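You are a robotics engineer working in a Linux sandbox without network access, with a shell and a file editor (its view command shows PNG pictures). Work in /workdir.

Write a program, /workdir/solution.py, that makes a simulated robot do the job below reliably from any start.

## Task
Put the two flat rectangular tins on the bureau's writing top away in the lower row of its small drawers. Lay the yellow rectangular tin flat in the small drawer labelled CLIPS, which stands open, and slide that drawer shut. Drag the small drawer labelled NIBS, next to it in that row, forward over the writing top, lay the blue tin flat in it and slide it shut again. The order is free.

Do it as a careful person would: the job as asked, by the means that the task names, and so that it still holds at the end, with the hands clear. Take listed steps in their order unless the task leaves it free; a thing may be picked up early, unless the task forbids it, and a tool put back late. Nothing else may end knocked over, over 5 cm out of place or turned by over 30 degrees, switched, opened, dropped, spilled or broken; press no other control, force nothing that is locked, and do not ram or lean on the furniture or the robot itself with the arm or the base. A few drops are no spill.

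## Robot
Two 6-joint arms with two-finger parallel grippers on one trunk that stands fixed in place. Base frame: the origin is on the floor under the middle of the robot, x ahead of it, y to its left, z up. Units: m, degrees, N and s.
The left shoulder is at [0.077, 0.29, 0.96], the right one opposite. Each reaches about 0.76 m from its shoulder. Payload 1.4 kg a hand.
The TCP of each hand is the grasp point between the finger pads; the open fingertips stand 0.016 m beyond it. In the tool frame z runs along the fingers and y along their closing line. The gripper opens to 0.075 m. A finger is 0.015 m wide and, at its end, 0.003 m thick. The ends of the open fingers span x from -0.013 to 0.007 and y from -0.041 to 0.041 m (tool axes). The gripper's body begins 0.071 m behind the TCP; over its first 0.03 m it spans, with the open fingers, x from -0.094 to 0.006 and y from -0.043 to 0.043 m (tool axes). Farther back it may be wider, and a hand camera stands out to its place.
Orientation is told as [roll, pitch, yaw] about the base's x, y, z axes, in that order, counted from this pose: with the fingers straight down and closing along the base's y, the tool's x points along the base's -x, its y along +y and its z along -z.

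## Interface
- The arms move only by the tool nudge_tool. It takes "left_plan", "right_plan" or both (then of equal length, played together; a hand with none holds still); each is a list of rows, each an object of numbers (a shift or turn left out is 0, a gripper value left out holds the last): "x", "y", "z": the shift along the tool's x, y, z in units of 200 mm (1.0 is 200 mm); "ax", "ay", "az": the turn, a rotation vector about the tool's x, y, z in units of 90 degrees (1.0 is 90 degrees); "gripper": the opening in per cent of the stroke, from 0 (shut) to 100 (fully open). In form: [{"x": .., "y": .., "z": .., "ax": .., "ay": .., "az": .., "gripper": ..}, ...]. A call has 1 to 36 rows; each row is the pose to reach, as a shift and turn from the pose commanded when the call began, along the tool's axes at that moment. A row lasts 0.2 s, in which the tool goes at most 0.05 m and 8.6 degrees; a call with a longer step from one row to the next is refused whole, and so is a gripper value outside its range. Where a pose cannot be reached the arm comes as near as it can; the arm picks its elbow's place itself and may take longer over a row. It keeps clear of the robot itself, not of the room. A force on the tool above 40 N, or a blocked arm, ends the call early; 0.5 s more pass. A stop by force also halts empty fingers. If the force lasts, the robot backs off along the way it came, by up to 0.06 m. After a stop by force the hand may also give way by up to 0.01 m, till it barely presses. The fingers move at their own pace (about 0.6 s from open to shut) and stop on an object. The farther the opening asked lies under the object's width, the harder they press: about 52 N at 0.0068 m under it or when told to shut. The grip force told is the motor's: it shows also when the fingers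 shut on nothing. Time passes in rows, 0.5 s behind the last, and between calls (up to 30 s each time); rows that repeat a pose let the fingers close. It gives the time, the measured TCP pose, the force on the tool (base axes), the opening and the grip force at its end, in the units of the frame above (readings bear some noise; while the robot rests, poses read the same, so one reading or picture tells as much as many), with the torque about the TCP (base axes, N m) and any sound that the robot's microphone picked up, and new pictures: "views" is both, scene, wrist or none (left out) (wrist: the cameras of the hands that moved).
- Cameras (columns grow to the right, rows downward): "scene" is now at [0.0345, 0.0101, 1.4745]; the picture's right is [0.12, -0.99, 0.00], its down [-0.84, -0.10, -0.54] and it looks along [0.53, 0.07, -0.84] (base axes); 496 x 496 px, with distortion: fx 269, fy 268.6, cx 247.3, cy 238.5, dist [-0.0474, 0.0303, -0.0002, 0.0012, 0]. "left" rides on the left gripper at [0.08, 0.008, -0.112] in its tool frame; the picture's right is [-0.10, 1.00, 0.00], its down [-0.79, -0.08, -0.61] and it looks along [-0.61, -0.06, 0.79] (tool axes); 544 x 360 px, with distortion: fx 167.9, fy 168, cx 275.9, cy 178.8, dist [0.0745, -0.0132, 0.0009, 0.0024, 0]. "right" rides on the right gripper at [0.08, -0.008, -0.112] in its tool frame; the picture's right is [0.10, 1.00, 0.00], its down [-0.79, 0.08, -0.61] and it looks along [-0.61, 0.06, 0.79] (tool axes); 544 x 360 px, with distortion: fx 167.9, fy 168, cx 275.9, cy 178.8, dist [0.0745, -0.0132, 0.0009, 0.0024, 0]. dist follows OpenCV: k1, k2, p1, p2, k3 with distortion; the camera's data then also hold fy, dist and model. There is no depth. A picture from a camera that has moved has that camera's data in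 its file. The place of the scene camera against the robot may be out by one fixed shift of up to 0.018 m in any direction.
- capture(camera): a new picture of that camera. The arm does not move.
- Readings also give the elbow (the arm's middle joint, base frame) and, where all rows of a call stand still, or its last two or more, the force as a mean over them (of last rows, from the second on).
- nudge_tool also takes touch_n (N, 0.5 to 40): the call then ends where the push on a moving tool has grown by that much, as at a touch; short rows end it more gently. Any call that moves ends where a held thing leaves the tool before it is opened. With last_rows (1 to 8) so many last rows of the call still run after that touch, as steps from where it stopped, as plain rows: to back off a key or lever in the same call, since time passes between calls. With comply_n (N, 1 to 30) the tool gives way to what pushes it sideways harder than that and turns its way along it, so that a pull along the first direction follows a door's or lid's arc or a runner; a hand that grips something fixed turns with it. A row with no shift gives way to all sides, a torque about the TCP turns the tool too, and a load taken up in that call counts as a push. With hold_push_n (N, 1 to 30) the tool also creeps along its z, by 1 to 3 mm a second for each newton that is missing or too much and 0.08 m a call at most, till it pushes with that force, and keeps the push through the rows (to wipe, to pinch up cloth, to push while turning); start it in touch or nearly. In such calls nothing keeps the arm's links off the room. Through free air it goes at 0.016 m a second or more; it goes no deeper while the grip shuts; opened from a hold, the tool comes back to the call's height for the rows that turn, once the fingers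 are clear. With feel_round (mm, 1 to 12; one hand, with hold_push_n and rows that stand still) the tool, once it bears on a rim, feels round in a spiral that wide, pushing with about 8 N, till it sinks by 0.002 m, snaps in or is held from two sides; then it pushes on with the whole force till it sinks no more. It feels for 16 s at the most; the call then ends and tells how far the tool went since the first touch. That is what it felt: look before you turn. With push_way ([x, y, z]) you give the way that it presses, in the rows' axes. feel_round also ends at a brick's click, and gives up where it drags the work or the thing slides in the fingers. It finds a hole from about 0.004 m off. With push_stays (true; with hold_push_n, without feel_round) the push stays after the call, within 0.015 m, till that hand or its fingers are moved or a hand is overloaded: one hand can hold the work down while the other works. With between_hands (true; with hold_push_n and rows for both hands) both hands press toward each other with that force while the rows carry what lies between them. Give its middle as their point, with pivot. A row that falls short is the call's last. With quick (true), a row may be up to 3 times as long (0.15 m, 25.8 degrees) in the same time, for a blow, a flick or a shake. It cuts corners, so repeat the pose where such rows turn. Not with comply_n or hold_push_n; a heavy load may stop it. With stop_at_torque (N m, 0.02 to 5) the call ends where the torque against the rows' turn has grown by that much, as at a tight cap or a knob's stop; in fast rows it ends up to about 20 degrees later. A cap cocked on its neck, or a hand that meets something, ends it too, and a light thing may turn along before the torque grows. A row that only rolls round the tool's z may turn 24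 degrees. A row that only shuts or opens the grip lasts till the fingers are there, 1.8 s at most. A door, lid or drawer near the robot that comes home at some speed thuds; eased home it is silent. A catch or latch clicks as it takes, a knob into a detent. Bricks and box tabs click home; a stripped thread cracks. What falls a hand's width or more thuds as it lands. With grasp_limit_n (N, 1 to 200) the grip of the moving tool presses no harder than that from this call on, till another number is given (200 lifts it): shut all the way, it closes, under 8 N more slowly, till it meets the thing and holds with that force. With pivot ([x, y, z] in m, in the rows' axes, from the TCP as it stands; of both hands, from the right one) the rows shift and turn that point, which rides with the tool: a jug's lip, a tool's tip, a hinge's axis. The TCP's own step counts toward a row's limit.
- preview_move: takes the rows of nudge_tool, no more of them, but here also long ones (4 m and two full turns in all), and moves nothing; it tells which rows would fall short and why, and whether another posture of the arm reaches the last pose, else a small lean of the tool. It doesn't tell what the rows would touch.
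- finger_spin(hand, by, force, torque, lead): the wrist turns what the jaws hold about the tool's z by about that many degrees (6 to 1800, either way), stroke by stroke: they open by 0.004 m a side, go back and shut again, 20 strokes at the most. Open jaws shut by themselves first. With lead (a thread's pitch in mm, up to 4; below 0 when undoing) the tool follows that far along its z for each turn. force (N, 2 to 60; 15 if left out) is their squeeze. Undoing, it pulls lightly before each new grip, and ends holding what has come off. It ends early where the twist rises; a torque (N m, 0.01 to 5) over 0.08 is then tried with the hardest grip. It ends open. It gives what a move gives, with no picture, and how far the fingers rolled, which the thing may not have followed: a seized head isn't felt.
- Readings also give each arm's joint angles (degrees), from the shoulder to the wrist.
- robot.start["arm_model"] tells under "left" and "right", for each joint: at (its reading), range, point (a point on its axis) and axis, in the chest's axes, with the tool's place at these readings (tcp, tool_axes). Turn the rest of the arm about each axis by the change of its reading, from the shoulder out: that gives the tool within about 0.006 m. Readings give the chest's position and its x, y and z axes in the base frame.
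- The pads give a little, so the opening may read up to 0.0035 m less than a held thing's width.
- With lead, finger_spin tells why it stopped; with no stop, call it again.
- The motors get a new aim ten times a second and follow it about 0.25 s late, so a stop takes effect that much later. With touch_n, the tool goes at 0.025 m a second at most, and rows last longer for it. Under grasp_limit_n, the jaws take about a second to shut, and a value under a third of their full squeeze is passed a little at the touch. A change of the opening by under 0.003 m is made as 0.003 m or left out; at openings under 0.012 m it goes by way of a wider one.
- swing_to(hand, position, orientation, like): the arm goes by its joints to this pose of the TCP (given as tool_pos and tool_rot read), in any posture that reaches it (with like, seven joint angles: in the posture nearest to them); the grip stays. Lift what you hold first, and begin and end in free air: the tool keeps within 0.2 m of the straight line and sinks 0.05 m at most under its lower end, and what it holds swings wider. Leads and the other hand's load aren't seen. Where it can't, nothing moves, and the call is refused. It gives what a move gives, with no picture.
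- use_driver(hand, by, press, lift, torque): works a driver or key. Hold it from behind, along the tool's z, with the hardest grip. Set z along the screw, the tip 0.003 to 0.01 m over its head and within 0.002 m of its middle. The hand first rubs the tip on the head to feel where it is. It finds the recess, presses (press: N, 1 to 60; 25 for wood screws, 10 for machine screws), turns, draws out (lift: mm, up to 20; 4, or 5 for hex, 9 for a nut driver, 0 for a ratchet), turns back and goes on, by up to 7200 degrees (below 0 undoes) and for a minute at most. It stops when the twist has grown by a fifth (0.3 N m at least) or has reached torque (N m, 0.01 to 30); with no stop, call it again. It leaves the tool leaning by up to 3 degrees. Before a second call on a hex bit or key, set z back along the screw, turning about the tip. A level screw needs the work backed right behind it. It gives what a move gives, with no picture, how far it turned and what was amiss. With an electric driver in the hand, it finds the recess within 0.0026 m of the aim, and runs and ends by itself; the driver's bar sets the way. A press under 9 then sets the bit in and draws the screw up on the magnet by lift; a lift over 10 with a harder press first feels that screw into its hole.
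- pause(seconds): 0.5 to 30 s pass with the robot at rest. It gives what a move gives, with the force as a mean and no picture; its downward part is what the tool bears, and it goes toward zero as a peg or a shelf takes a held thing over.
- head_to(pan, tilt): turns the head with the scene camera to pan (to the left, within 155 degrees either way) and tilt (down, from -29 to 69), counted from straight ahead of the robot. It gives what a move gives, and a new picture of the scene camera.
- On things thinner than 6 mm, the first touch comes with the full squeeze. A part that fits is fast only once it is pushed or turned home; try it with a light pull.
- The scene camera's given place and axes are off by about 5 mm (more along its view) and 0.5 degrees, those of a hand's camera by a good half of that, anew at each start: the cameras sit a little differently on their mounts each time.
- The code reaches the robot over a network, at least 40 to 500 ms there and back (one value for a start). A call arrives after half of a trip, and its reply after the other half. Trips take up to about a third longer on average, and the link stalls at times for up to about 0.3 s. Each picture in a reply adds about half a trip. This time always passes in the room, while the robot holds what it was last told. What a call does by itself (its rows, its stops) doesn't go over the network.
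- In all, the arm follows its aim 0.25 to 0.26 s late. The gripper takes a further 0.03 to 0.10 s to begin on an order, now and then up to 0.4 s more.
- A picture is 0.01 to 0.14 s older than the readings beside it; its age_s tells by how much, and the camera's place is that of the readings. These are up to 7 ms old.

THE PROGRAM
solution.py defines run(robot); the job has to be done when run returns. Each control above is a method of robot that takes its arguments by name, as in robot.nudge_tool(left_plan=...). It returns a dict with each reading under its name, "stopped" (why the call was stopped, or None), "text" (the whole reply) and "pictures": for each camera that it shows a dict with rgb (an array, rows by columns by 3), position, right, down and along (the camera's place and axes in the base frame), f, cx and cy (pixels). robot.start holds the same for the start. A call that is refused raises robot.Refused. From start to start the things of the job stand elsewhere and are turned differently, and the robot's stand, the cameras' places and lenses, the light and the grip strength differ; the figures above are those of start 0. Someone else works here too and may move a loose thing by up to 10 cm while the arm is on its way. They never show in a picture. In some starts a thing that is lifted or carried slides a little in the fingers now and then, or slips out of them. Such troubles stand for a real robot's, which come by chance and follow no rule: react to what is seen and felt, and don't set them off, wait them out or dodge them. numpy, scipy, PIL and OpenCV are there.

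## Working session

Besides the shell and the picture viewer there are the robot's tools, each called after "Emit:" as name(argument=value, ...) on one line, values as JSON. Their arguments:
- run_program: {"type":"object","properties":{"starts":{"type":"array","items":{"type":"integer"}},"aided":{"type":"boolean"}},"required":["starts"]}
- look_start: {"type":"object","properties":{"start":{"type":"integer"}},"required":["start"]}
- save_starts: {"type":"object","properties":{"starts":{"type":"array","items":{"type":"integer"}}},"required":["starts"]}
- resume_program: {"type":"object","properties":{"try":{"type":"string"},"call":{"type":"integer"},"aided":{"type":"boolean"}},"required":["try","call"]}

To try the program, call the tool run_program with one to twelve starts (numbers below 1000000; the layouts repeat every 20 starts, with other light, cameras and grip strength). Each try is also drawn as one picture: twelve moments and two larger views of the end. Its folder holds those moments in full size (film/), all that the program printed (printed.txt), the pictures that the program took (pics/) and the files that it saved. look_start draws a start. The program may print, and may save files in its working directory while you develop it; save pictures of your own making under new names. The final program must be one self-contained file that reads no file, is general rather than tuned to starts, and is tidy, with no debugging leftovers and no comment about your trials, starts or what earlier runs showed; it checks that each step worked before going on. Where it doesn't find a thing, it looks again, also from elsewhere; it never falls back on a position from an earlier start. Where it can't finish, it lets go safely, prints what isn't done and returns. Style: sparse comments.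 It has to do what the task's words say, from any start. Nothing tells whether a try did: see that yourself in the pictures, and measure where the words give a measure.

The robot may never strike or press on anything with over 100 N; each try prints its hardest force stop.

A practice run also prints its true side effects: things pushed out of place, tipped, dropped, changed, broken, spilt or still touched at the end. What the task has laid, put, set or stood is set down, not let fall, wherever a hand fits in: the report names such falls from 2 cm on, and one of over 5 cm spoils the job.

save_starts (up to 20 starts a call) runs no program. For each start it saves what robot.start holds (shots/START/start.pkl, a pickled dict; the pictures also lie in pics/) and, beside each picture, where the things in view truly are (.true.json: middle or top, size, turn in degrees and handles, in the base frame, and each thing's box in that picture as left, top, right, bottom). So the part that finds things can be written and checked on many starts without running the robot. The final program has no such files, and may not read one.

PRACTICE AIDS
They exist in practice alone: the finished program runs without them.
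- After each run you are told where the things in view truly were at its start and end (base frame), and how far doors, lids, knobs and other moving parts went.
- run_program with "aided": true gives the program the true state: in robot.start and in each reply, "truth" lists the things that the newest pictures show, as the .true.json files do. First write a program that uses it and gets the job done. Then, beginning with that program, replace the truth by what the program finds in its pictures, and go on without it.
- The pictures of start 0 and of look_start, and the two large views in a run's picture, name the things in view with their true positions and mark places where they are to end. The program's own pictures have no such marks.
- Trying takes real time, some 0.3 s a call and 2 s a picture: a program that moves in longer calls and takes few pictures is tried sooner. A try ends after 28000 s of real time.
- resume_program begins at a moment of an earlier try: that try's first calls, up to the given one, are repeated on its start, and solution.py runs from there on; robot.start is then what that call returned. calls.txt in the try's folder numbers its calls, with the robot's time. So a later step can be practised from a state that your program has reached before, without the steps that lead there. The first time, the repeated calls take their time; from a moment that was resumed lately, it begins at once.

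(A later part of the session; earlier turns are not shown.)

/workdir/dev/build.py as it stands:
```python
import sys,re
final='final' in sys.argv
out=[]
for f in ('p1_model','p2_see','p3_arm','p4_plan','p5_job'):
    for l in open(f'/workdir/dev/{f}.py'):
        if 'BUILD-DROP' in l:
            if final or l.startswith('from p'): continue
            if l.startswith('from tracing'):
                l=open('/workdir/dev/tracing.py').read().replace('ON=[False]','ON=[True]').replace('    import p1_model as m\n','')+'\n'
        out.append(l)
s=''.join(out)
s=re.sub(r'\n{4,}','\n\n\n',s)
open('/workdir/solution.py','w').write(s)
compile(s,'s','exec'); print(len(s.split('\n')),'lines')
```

View /tmp/m.png

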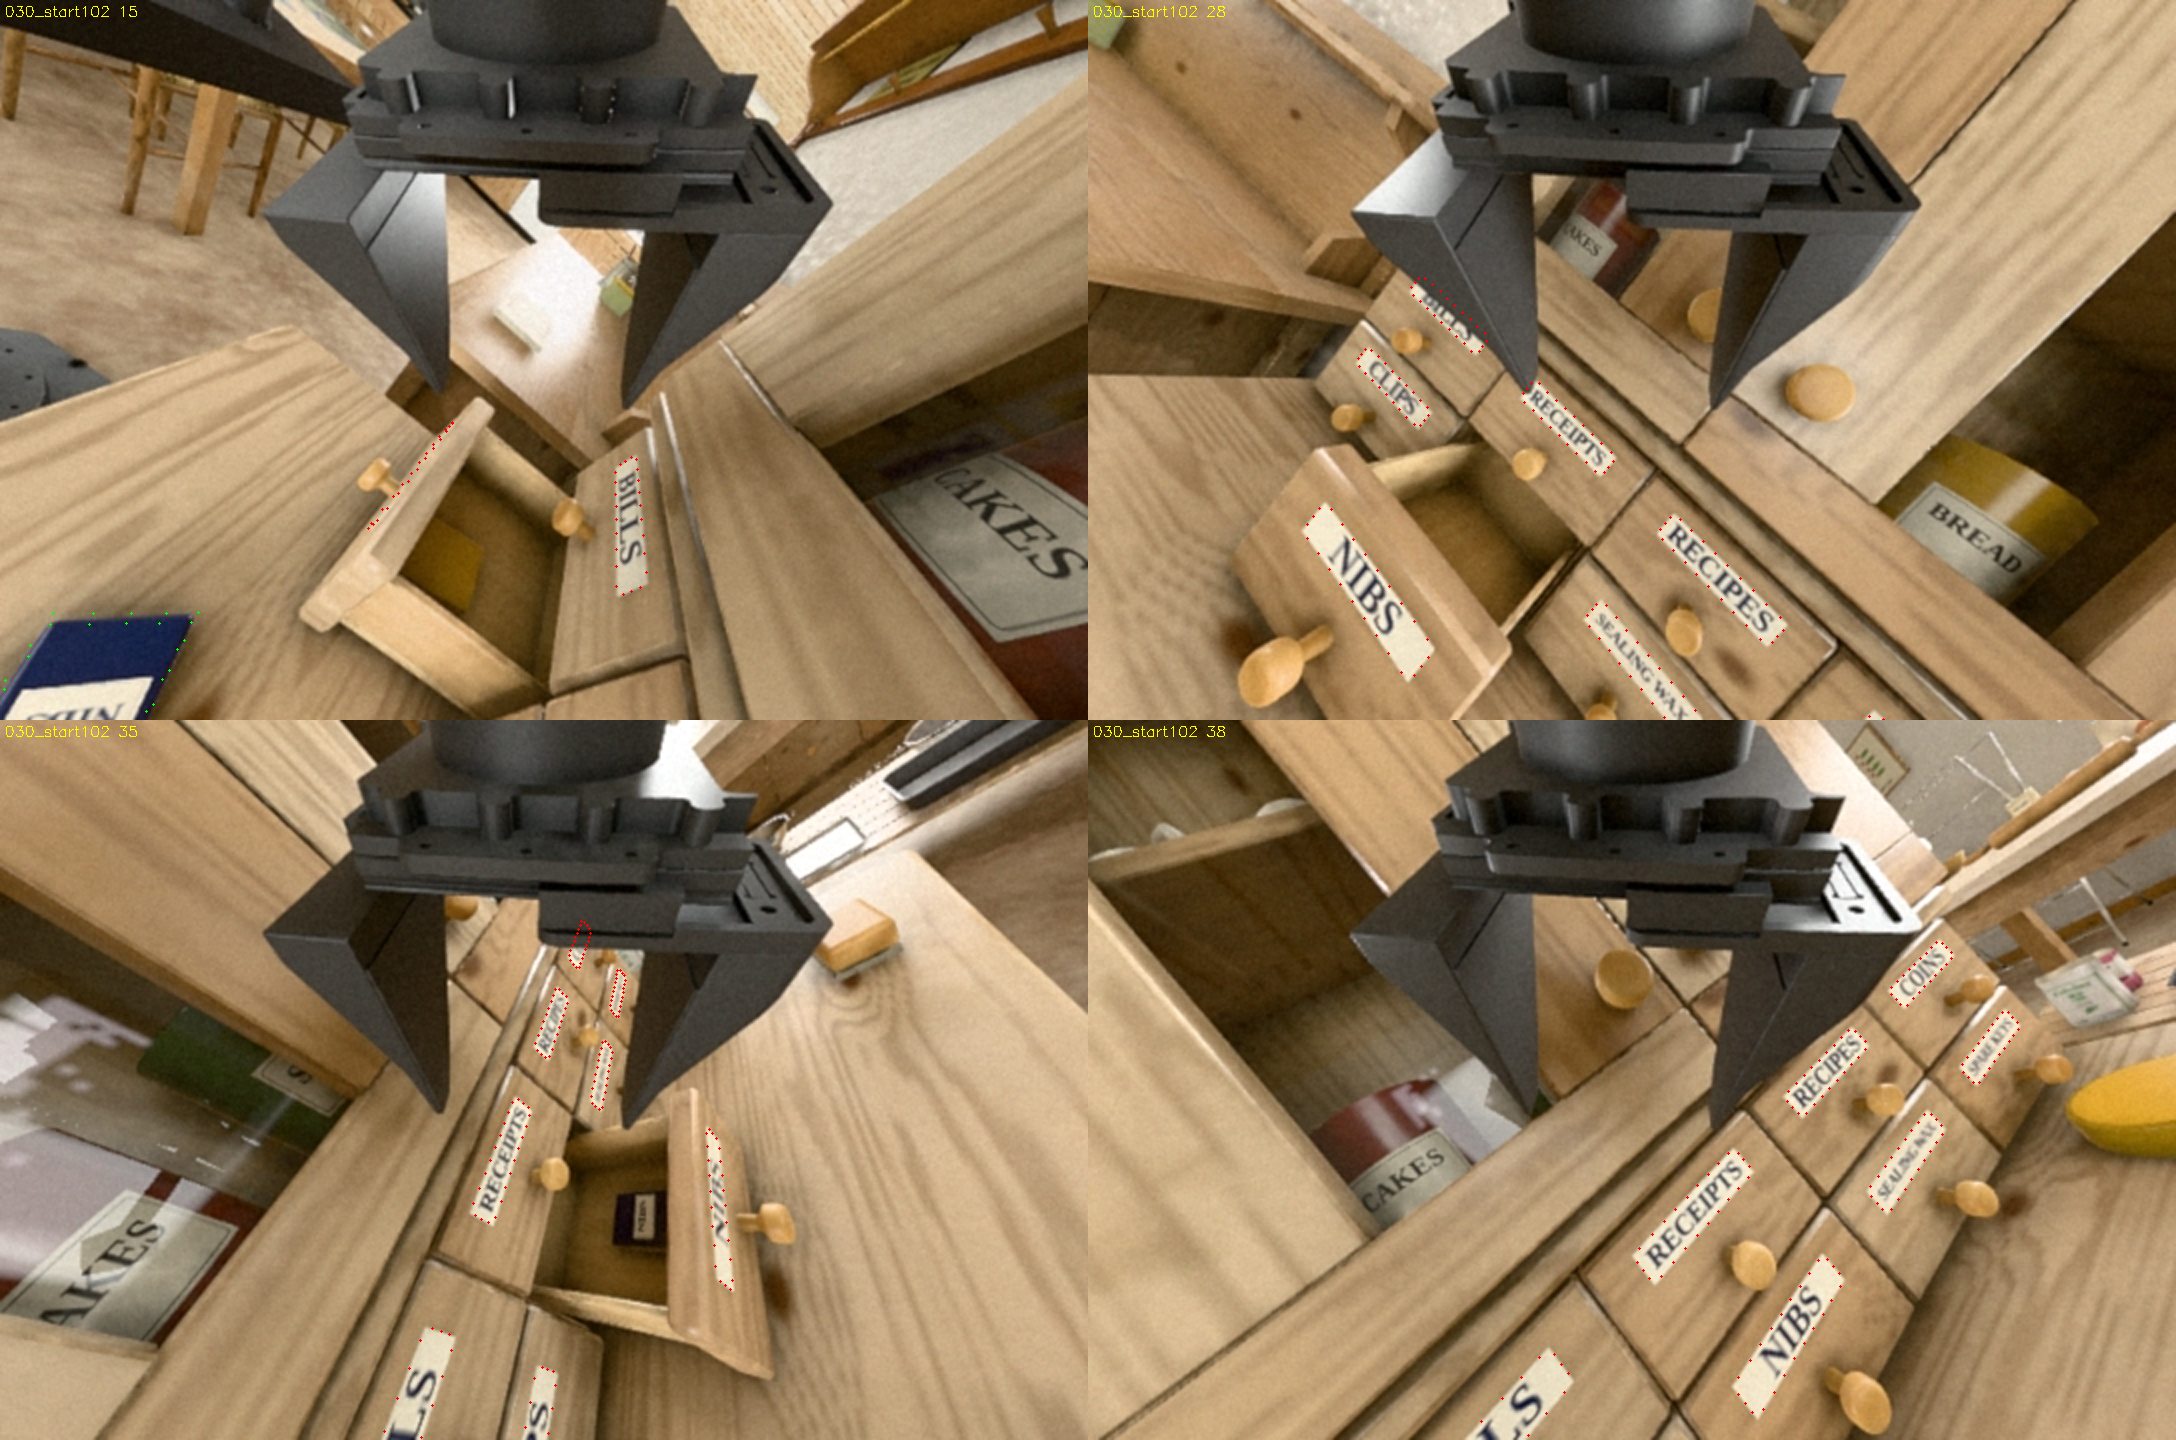

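```bash
cd /workdir; cp solution.py /tmp/solution_traced2.py; grep -n "" runs/030_start102/calls.txt | sed -n '55,85p' | cut -c1-80; for d in runs/0[12]*_start* runs/030*; do if [ -f $d/trace.txt ] && grep -q "slipped out" $d/trace.txt; then echo "== $d $(grep -c 'SETBACK the tin slipped' $d/trace.txt)"; awk '/SETBACK the tin slipped/{f=1} f&&/^  spot/{print; n++; if(n>=2){f=0;n=0}} f&&/fit \[/{ if ($0 ~ /\[100\.  [89]/) print}' $d/trace.txt | cut -c1-90 | head -12; fi; done
cat > solution.py <<'E'
def run(robot):
    robot.pause(seconds=0.5)
E
```

```text
55:55 123.9 s nudge_tool
56:56 124.0 s capture
57:57 126.7 s nudge_tool
58:58 129.4 s nudge_tool
59:59 132.1 s nudge_tool
60:60 134.8 s nudge_tool
61:61 137.4 s nudge_tool
62:62 139.5 s nudge_tool
63:63 140.4 s swing_to
64:64 142.1 s nudge_tool
65:65 144.8 s nudge_tool
66:66 144.9 s capture
67:67 151.6 s nudge_tool
68:68 151.7 s capture
69:69 159.3 s nudge_tool
70:70 159.4 s capture
71:71 162.0 s nudge_tool
72:72 163.5 s nudge_tool
73:73 163.7 s capture
74:74 166.2 s nudge_tool
75:75 167.7 s nudge_tool
76:76 167.8 s capture
77:77 169.8 s nudge_tool
78:78 172.1 s nudge_tool
79:79 172.3 s capture
80:80 175.3 s nudge_tool
81:81 175.5 s capture
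82:82 178.2 s nudge_tool
83:83 179.2 s nudge_tool
84:84 181.7 s nudge_tool
85:85 181.9 s capture
== runs/015_start1 1
  spot yellow None
  spot blue (array([-211.8,  -52.6]), np.float64(-28.0))
== runs/015_start12 2
    fit [-254.9  -36.5] [100.  92.  37.]
    fit [-254.5  -36.9] [100.  91.  37.]
    fit [-254.8  -36.4] [100.  90.  36.]
  spot blue (array([-254.9,  -36.5]), np.float64(69.0))
    fit [-254.8  -35.7] [100.  92.  33.]
  spot blue (array([-254.8,  -35.7]), np.float64(67.9))
    fit [-232.3   55.6] [100.  87.  28.]
    fit [-232.    55.8] [100.  87.  27.]
  spot blue (array([-232. ,   55.8]), np.float64(86.7))
    fit [-231.3   64.7] [100.  93.  26.]
  spot blue (array([-231.3,   64.7]), np.float64(88.8))
== runs/017_start1 2
  spot yellow (array([-260.3,  175.2]), np.float64(12.0))
  spot blue (array([-198.5,  -16.8]), np.float64(-31.0))
  spot yellow None
  spot blue (array([-198.1,  -16.6]), np.float64(-30.8))
== runs/020_start1 1
    fit [-205.5  -75.9] [100.  93.  19.]
    fit [-204.6  -76. ] [100.  95.  20.]
  spot blue (array([-204.6,  -76. ]), np.float64(-44.8))
    fit [-204.1  -77.1] [100.  93.  14.]
  spot blue (array([-204.1,  -77.1]), np.float64(-43.6))
== runs/020_start3 1
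  spot yellow (array([-254.4,  197.9]), np.float64(-48.0))
    fit [-247.5   76. ] [100.  91.  25.]
  spot blue (array([-247.5,   76. ]), np.float64(-24.8))
== runs/021_start30 1
    fit [-230.9  142.7] [100.  80.  61.]
    fit [-231.3  142.2] [100.  81.  61.]
  spot yellow (array([-231.3,  142.2]), np.float64(-76.0))
  spot blue (array([-217.8,   19. ]), np.float64(-16.4))
== runs/023_start63 3
    fit [-232.2  166.8] [100.  92.  66.]
    fit [-232.6  166.4] [100.  91.  65.]
  spot yellow (array([-232.2,  166.8]), np.float64(0.3))
    fit [-247.1   76.8] [100.  94.  33.]
  spot blue (array([-247.1,   76.8]), np.float64(-24.4))
    fit [-247.5   81.6] [100.  91.  37.]
    fit [-247.3   81.1] [100.  92.  37.]
  spot blue (array([-247.3,   81.1]), np.float64(-23.5))
    fit [-250.8   79.3] [100.  91.  30.]
  spot blue (array([-250.8,   79.3]), np.float64(-23.3))
    fit [-213.4  118.9] [100.  86.  25.]
    fit [-212.5  118.9] [100.  86.  25.]
== runs/023_start67 1
    fit [-205.9   98.3] [100.  86.  21.]
    fit [-205.5  100. ] [100.  90.  21.]
  spot blue (array([-205.5,  100. ]), np.float64(-105.8))
  spot blue (array([-207. ,   99.6]), np.float64(-104.3))
== runs/030_start102 1
    fit [-196.2  199.3] [100.  92.  -3.]
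    fit [-196.1  199.2] [100.  93.  -3.]
  spot yellow (array([-196.1,  199.2]), np.float64(90.6))
    fit [-152.1   21.4] [100.  86.  23.]
  spot blue (array([-152.1,   21.4]), np.float64(-62.5))
== runs/030_start63 2
  spot yellow None
    fit [-246.6   77. ] [100.  90.  29.]
  spot blue (array([-246.6,   77. ]), np.float64(-25.3))
    fit [-248.5   76.5] [100.  88.  35.]
    fit [-248.5   76.1] [100.  89.  35.]
  spot blue (array([-248.5,   76.1]), np.float64(-27.7))
    fit [-250.8   77. ] [100.  87.  30.]
  spot blue (array([-250.8,   77. ]), np.float64(-25.9))
```

Emit:
resume_program(try="030_start102", call=144)

```text
start 102: the program ran to its end; ended at 319 s after 1 calls; force stops 0; side effects: none; picture: runs/031_start102/film.png
truly, at the start (base frame, m): paper clip tin middle [0.532, -0.076, 0.782], turned -108.0 degrees; pigeon clips top [0.74, -0.114, 0.794], turned 0.0 degrees; clips drawer middle [0.708, -0.114, 0.812], slid to 0.112 (shut 0.0, open 0.112); nibs drawer middle [0.82, -0.264, 0.812], slid to 0.0 (shut 0.0, open 0.112); nib tin middle [0.612, -0.243, 0.782], turned -150.0 degrees; polishing block middle [0.55, -0.53, 0.792], turned -80.0 degrees
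truly, at the end (base frame, m): 
truly, parts that move: clips drawer slides from 0 (shut) to 112 (open) mm: 112 at the start, 5.2 to 112 on the way, 5.2 at the end; nibs drawer slides from 0 (shut) to 112 (open) mm: 0 at the start, 0 to 0 on the way, 0 at the end; recipes drawer slides from 0 (shut) to 112 (open) mm: 0 at the start, 0 to 0 on the way, 0 at the end; receipts drawer slides from 0 (shut) to 112 (open) mm: 0 at the start, 0 to 0 on the way, 0 at the end; sealing wax drawer slides from 0 (shut) to 112 (open) mm: 0 at the start, 0 to 0 on the way, 0 at the end; coins drawer slides from 0 (shut) to 112 (open) mm: 0 at the start, 0 to 0 on the way, 0 at the end; top bureau drawer slides from 0 (shut) to 304 (open) mm: 0 at the start, 0 to 0 on the way, 0 at the end; spare keys drawer slides from 0 (shut) to 112 (open) mm: 0 at the start, 0 to 0 on the way, 0 at the end
```

```bash
cd /workdir; cat > solution.py <<'E'
def run(robot):
    print("start", str(robot.start.get("truth"))[:600])
    for cam in ("scene", "right"):
        r = robot.capture(camera=cam)
        print(cam, str(r.get("truth"))[:1500])
E
```

```text
(no output)
```

Emit:
resume_program(try="030_start102", call=60, aided=true)

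```text
start 102: the program ran to its end; ended at 135 s after 2 calls; force stops 0; side effects: pigeon clips is still touched; picture: runs/032_start102/film.png
truly, at the start (base frame, m): paper clip tin middle [0.532, -0.076, 0.782], turned -108.0 degrees; pigeon clips top [0.74, -0.114, 0.794], turned 0.0 degrees; clips drawer middle [0.708, -0.114, 0.812], slid to 0.112 (shut 0.0, open 0.112); nibs drawer middle [0.82, -0.264, 0.812], slid to 0.0 (shut 0.0, open 0.112); nib tin middle [0.612, -0.243, 0.782], turned -150.0 degrees; polishing block middle [0.55, -0.53, 0.792], turned -80.0 degrees
truly, at the end (base frame, m): paper clip tin middle [0.849, -0.112, 0.8], turned 96.0 degrees; clips drawer middle [0.789, -0.114, 0.812], slid to 0.0311 (shut 0.0, open 0.112); nibs drawer middle [0.82, -0.264, 0.812], slid to 0.0 (shut 0.0, open 0.112); nib tin middle [0.612, -0.243, 0.782], turned -150.0 degrees; bills drawer middle [0.82, -0.114, 0.897], slid to 0.0 (shut 0.0, open 0.112); receipts drawer middle [0.82, -0.264, 0.897], slid to 0.0 (shut 0.0, open 0.112); cakes tin middle [0.853, -0.146, 1.051], turned -94.0 degrees; soups tin middle [0.85, -0.272, 1.051], turned -85.0 degrees; top bureau drawer middle [0.657, -0.34, 0.648], slid to 0.0 (shut 0.0, open 0.304); sealing wax drawer middle [0.82, -0.414, 0.812], slid to 0.0 (shut 0.0, open 0.112); recipes drawer middle [0.82, -0.414, 0.897], slid to 0.0 (shut 0.0, open 0.112); beeswax tin middle [0.696, -0.53, 0.787], turned -90.0 degrees; label pad middle [0.65, 0.3, 0.807], turned 0.0 degrees; polishing block middle [0.55, -0.53, 0.792], turned -80.0 degrees; spare keys drawer middle [0.82, -0.564, 0.812], slid to 0.0 (shut 0.0, open 0.112); coins drawer middle [0.82, -0.564, 0.897],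 slid to 0.0 (shut 0.0, open 0.112)
truly, parts that move: clips drawer slides from 0 (shut) to 112 (open) mm: 112 at the start, 31.1 to 112 on the way, 31.1 at the end; nibs drawer slides from 0 (shut) to 112 (open) mm: 0 at the start, 0 to 0 on the way, 0 at the end; recipes drawer slides from 0 (shut) to 112 (open) mm: 0 at the start, 0 to 0 on the way, 0 at the end; receipts drawer slides from 0 (shut) to 112 (open) mm: 0 at the start, 0 to 0 on the way, 0 at the end; sealing wax drawer slides from 0 (shut) to 112 (open) mm: 0 at the start, 0 to 0 on the way, 0 at the end; coins drawer slides from 0 (shut) to 112 (open) mm: 0 at the start, 0 to 0 on the way, 0 at the end; top bureau drawer slides from 0 (shut) to 304 (open) mm: 0 at the start, 0 to 0 on the way, 0 at the end; spare keys drawer slides from 0 (shut) to 112 (open) mm: 0 at the start, 0 to 0 on the way, 0 at the end
0.806]], 'moves': 'slides', 'axis': [-1.0, 0.0, 0.0], 'now': 0.0, 'shut_open': [0.0, 0.112]}, {'name': 'nib tin', 'centre': [0.612, -0.243, 0.782], 'size': [0.044, 0.06, 0.014], 'yaw': -150.0, 'tilt': 0, 'foot_top_z': [0.775, 0.789]}, {'name': 'bills drawer', 'centre': [0.82, -0.114, 0.897], 'handles': [[0.744, -0.114, 0.891]], 'moves': 'slides', 'axis': [-1.0, 0.0, 0.0], 'now': 0.0, 'shut_open': [0.0, 0.112]}, {'name': 'receipts drawer', 'centre': [0.82, -0.264, 0.897], 'handles': [[0.744, -0.264, 0.891]], 'moves': 'slides', 'axis': [-1.0, 0.0, 0.0], 'now': 0.0, 'shut_open': [0.0, 0.112]}, {'name': 'cakes tin', 'centre': [0.853, -0.146, 1.051], 'size': [0.09, 0.09, 0.12], 'yaw': -94.0, 'tilt': 0, 'foot_top_z': [0.991, 1.111]}, {'name': 'soups tin', 'centre': [0.85, -0.272, 1.051], 'size': [0.09, 0.09, 0.12], 'yaw': -85.0, 'tilt': 0, 'foot_top_z': [0.991, 1.111]}, {'name': 'top bureau drawer',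 'centre': [0.657, -0.34, 0.648], 'handles': [[0.473, -0.34, 0.671]], 'moves': 'slides
right [{'name': 'paper clip tin', 'centre': [0.849, -0.112, 0.8], 'size': [0.044, 0.06, 0.014], 'yaw': 96.0, 'tilt': 180, 'foot_top_z': [0.793, 0.807]}, {'name': 'clips drawer', 'centre': [0.789, -0.114, 0.812], 'handles': [[0.713, -0.114, 0.806]], 'moves': 'slides', 'axis': [-1.0, 0.0, 0.0], 'now': 0.0311, 'shut_open': [0.0, 0.112]}, {'name': 'nibs drawer', 'centre': [0.82, -0.264, 0.812], 'handles': [[0.744, -0.264, 0.806]], 'moves': 'slides', 'axis': [-1.0, 0.0, 0.0], 'now': 0.0, 'shut_open': [0.0, 0.112]}, {'name': 'nib tin', 'centre': [0.612, -0.243, 0.782], 'size': [0.044, 0.06, 0.014], 'yaw': -150.0, 'tilt': 0, 'foot_top_z': [0.775, 0.789]}, {'name': 'bills drawer', 'centre': [0.82, -0.114, 0.897], 'handles': [[0.744, -0.114, 0.891]], 'moves': 'slides', 'axis': [-1.0, 0.0, 0.0], 'now': 0.0, 'shut_open': [0.0, 0.112]}, {'name': 'receipts drawer', 'centre': [0.82, -0.264, 0.897], 'handles': [[0.744, -0.264, 0.891]], 'moves': 'slides', 'axis': [-1.0, 0.0, 0.0], 'now': 0.0, 'shut_open': [0.0, 0.112]}, {'name': 'cakes tin', 'centre': [0.853, -0.146, 1.051], 'size': [0.09, 0.09, 0.12], 'yaw': -94.0, 'tilt': 0, 'foot_top_z': [0.991, 1.111]}, {'name': 'soups tin', 'centre': [0.85, -0.272, 1.051], 'size': [0.09, 0.09, 0.12], 'yaw': -85.0, 'tilt': 0, 'foot_top_z': [0.991, 1.111]}, {'name': 'top bureau drawer', 'centre': [0.657, -0.34, 0.648], 'handles': [[0.473, -0.34, 0.671]], 'moves': 'slides', 'axis': [-1.0, 0.0, 0.0], 'now': 0.0, 'shut_open': [0.0, 0.304]}, {'name': 'sealing wax d
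```

Emit:
resume_program(try="030_start102", call=68, aided=true)

```text
start 102: the program ran to its end; ended at 152 s after 2 calls; force stops 0; side effects: none; picture: runs/033_start102/film.png
truly, at the start (base frame, m): paper clip tin middle [0.532, -0.076, 0.782], turned -108.0 degrees; pigeon clips top [0.74, -0.114, 0.794], turned 0.0 degrees; clips drawer middle [0.708, -0.114, 0.812], slid to 0.112 (shut 0.0, open 0.112); nibs drawer middle [0.82, -0.264, 0.812], slid to 0.0 (shut 0.0, open 0.112); nib tin middle [0.612, -0.243, 0.782], turned -150.0 degrees; polishing block middle [0.55, -0.53, 0.792], turned -80.0 degrees
truly, at the end (base frame, m): clips drawer middle [0.82, -0.114, 0.812], slid to -0.0 (shut 0.0, open 0.112); nibs drawer middle [0.82, -0.264, 0.812], slid to 0.0 (shut 0.0, open 0.112); nib tin middle [0.612, -0.243, 0.782], turned -150.0 degrees; receipts drawer middle [0.82, -0.264, 0.897], slid to 0.0 (shut 0.0, open 0.112); polishing block middle [0.55, -0.53, 0.792], turned -80.0 degrees; recipes drawer middle [0.82, -0.414, 0.897], slid to 0.0 (shut 0.0, open 0.112); soups tin middle [0.85, -0.272, 1.051], turned -85.0 degrees; bills drawer middle [0.82, -0.114, 0.897], slid to 0.0 (shut 0.0, open 0.112); top bureau drawer middle [0.657, -0.34, 0.648], slid to 0.0 (shut 0.0, open 0.304); cakes tin middle [0.853, -0.146, 1.051], turned -94.0 degrees; sealing wax drawer middle [0.82, -0.414, 0.812], slid to 0.0 (shut 0.0, open 0.112); beeswax tin middle [0.696, -0.53, 0.787], turned -90.0 degrees; label pad middle [0.65, 0.3, 0.807], turned 0.0 degrees; left cookbook cupboard door middle [0.754, -0.188, 1.287], turned to 0.0 degrees (shut 0.0, open 100.0); coins drawer middle [0.82, -0.564, 0.897], slid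 to 0.0 (shut 0.0, open 0.112); bread tin middle [0.852, -0.534, 1.051], turned -103.0 degrees
truly, parts that move: clips drawer slides from 0 (shut) to 112 (open) mm: 112 at the start, -0 to 112 on the way, -0 at the end; nibs drawer slides from 0 (shut) to 112 (open) mm: 0 at the start, 0 to 0 on the way, 0 at the end; bills drawer slides from 0 (shut) to 112 (open) mm: 0 at the start, 0 to 0 on the way, 0 at the end; receipts drawer slides from 0 (shut) to 112 (open) mm: 0 at the start, 0 to 0 on the way, 0 at the end; top bureau drawer slides from 0 (shut) to 304 (open) mm: 0 at the start, 0 to 0 on the way, 0 at the end; sealing wax drawer slides from 0 (shut) to 112 (open) mm: 0 at the start, 0 to 0 on the way, 0 at the end; recipes drawer slides from 0 (shut) to 112 (open) mm: 0 at the start, 0 to 0 on the way, 0 at the end; spare keys drawer slides from 0 (shut) to 112 (open) mm: 0 at the start, 0 to 0 on the way, 0 at the end
': 'receipts drawer', 'centre': [0.82, -0.264, 0.897], 'handles': [[0.744, -0.264, 0.891]], 'moves': 'slides', 'axis': [-1.0, 0.0, 0.0], 'now': 0.0, 'shut_open': [0.0, 0.112]}, {'name': 'polishing block', 'centre': [0.55, -0.53, 0.792], 'size': [0.06, 0.044, 0.035], 'yaw': -80.0, 'tilt': 0, 'foot_top_z': [0.775, 0.81]}, {'name': 'recipes drawer', 'centre': [0.82, -0.414, 0.897], 'handles': [[0.744, -0.414, 0.891]], 'moves': 'slides', 'axis': [-1.0, 0.0, 0.0], 'now': 0.0, 'shut_open': [0.0, 0.112]}, {'name': 'soups tin', 'centre': [0.85, -0.272, 1.051], 'size': [0.09, 0.09, 0.12], 'yaw': -85.0, 'tilt': 0, 'foot_top_z': [0.991, 1.111]}, {'name': 'bills drawer', 'centre': [0.82, -0.114, 0.897], 'handles': [[0.744, -0.114, 0.891]], 'moves': 'slides', 'axis': [-1.0, 0.0, 0.0], 'now': 0.0, 'shut_open': [0.0, 0.112]}, {'name': 'top bureau drawer',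 'centre': [0.657, -0.34, 0.648], 'handles': [[0.473, -0.34, 0.671]], 'moves': 'slides', 'axis': [-1.0, 0.0, 0.0], 'now': 0.0, 'shut_open': 
right [{'name': 'clips drawer', 'centre': [0.82, -0.114, 0.812], 'handles': [[0.744, -0.114, 0.806]], 'moves': 'slides', 'axis': [-1.0, 0.0, 0.0], 'now': -0.0, 'shut_open': [0.0, 0.112]}, {'name': 'nibs drawer', 'centre': [0.82, -0.264, 0.812], 'handles': [[0.744, -0.264, 0.806]], 'moves': 'slides', 'axis': [-1.0, 0.0, 0.0], 'now': 0.0, 'shut_open': [0.0, 0.112]}, {'name': 'nib tin', 'centre': [0.612, -0.243, 0.782], 'size': [0.044, 0.06, 0.014], 'yaw': -150.0, 'tilt': 0, 'foot_top_z': [0.775, 0.789]}, {'name': 'receipts drawer', 'centre': [0.82, -0.264, 0.897], 'handles': [[0.744, -0.264, 0.891]], 'moves': 'slides', 'axis': [-1.0, 0.0, 0.0], 'now': 0.0, 'shut_open': [0.0, 0.112]}, {'name': 'polishing block', 'centre': [0.55, -0.53, 0.792], 'size': [0.06, 0.044, 0.035], 'yaw': -80.0, 'tilt': 0, 'foot_top_z': [0.775, 0.81]}, {'name': 'recipes drawer', 'centre': [0.82, -0.414, 0.897], 'handles': [[0.744, -0.414, 0.891]], 'moves': 'slides', 'axis': [-1.0, 0.0, 0.0], 'now': 0.0, 'shut_open': [0.0, 0.112]}, {'name': 'soups tin', 'centre': [0.85, -0.272, 1.051], 'size': [0.09, 0.09, 0.12], 'yaw': -85.0, 'tilt': 0, 'foot_top_z': [0.991, 1.111]}, {'name': 'bills drawer', 'centre': [0.82, -0.114, 0.897], 'handles': [[0.744, -0.114, 0.891]], 'moves': 'slides', 'axis': [-1.0, 0.0, 0.0], 'now': 0.0, 'shut_open': [0.0, 0.112]}, {'name': 'top bureau drawer', 'centre': [0.657, -0.34, 0.648], 'handles': [[0.473, -0.34, 0.671]], 'moves': 'slides', 'axis': [-1.0, 0.0, 0.0], 'now': 0.0, 'shut_open':
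```

```bash
cd /workdir/dev; python3 build.py; grep -h "fix" ../runs/030*/trace.txt | awk '{split($2,a,"/"); if (a[2]>35 && a[1]/a[2]<0.55) print $2}' | tr '\n' ' '; echo; for d in ../runs/030*; do echo $d $(grep -m3 "fix" $d/trace.txt | awk '{print $2}'); done
```

```text
1618 lines

../runs/030_start102 156/162 126/136 78/79
../runs/030_start103 154/158 19/20 82/82
../runs/030_start105 97/104 146/151 52/65
../runs/030_start106 78/87 93/95 74/82
../runs/030_start61 79/84 74/77 70/72
../runs/030_start63 99/105 74/81 182/182
../runs/030_start79 135/137 114/117 79/82
../runs/030_start88 79/83 50/51 42/42
```

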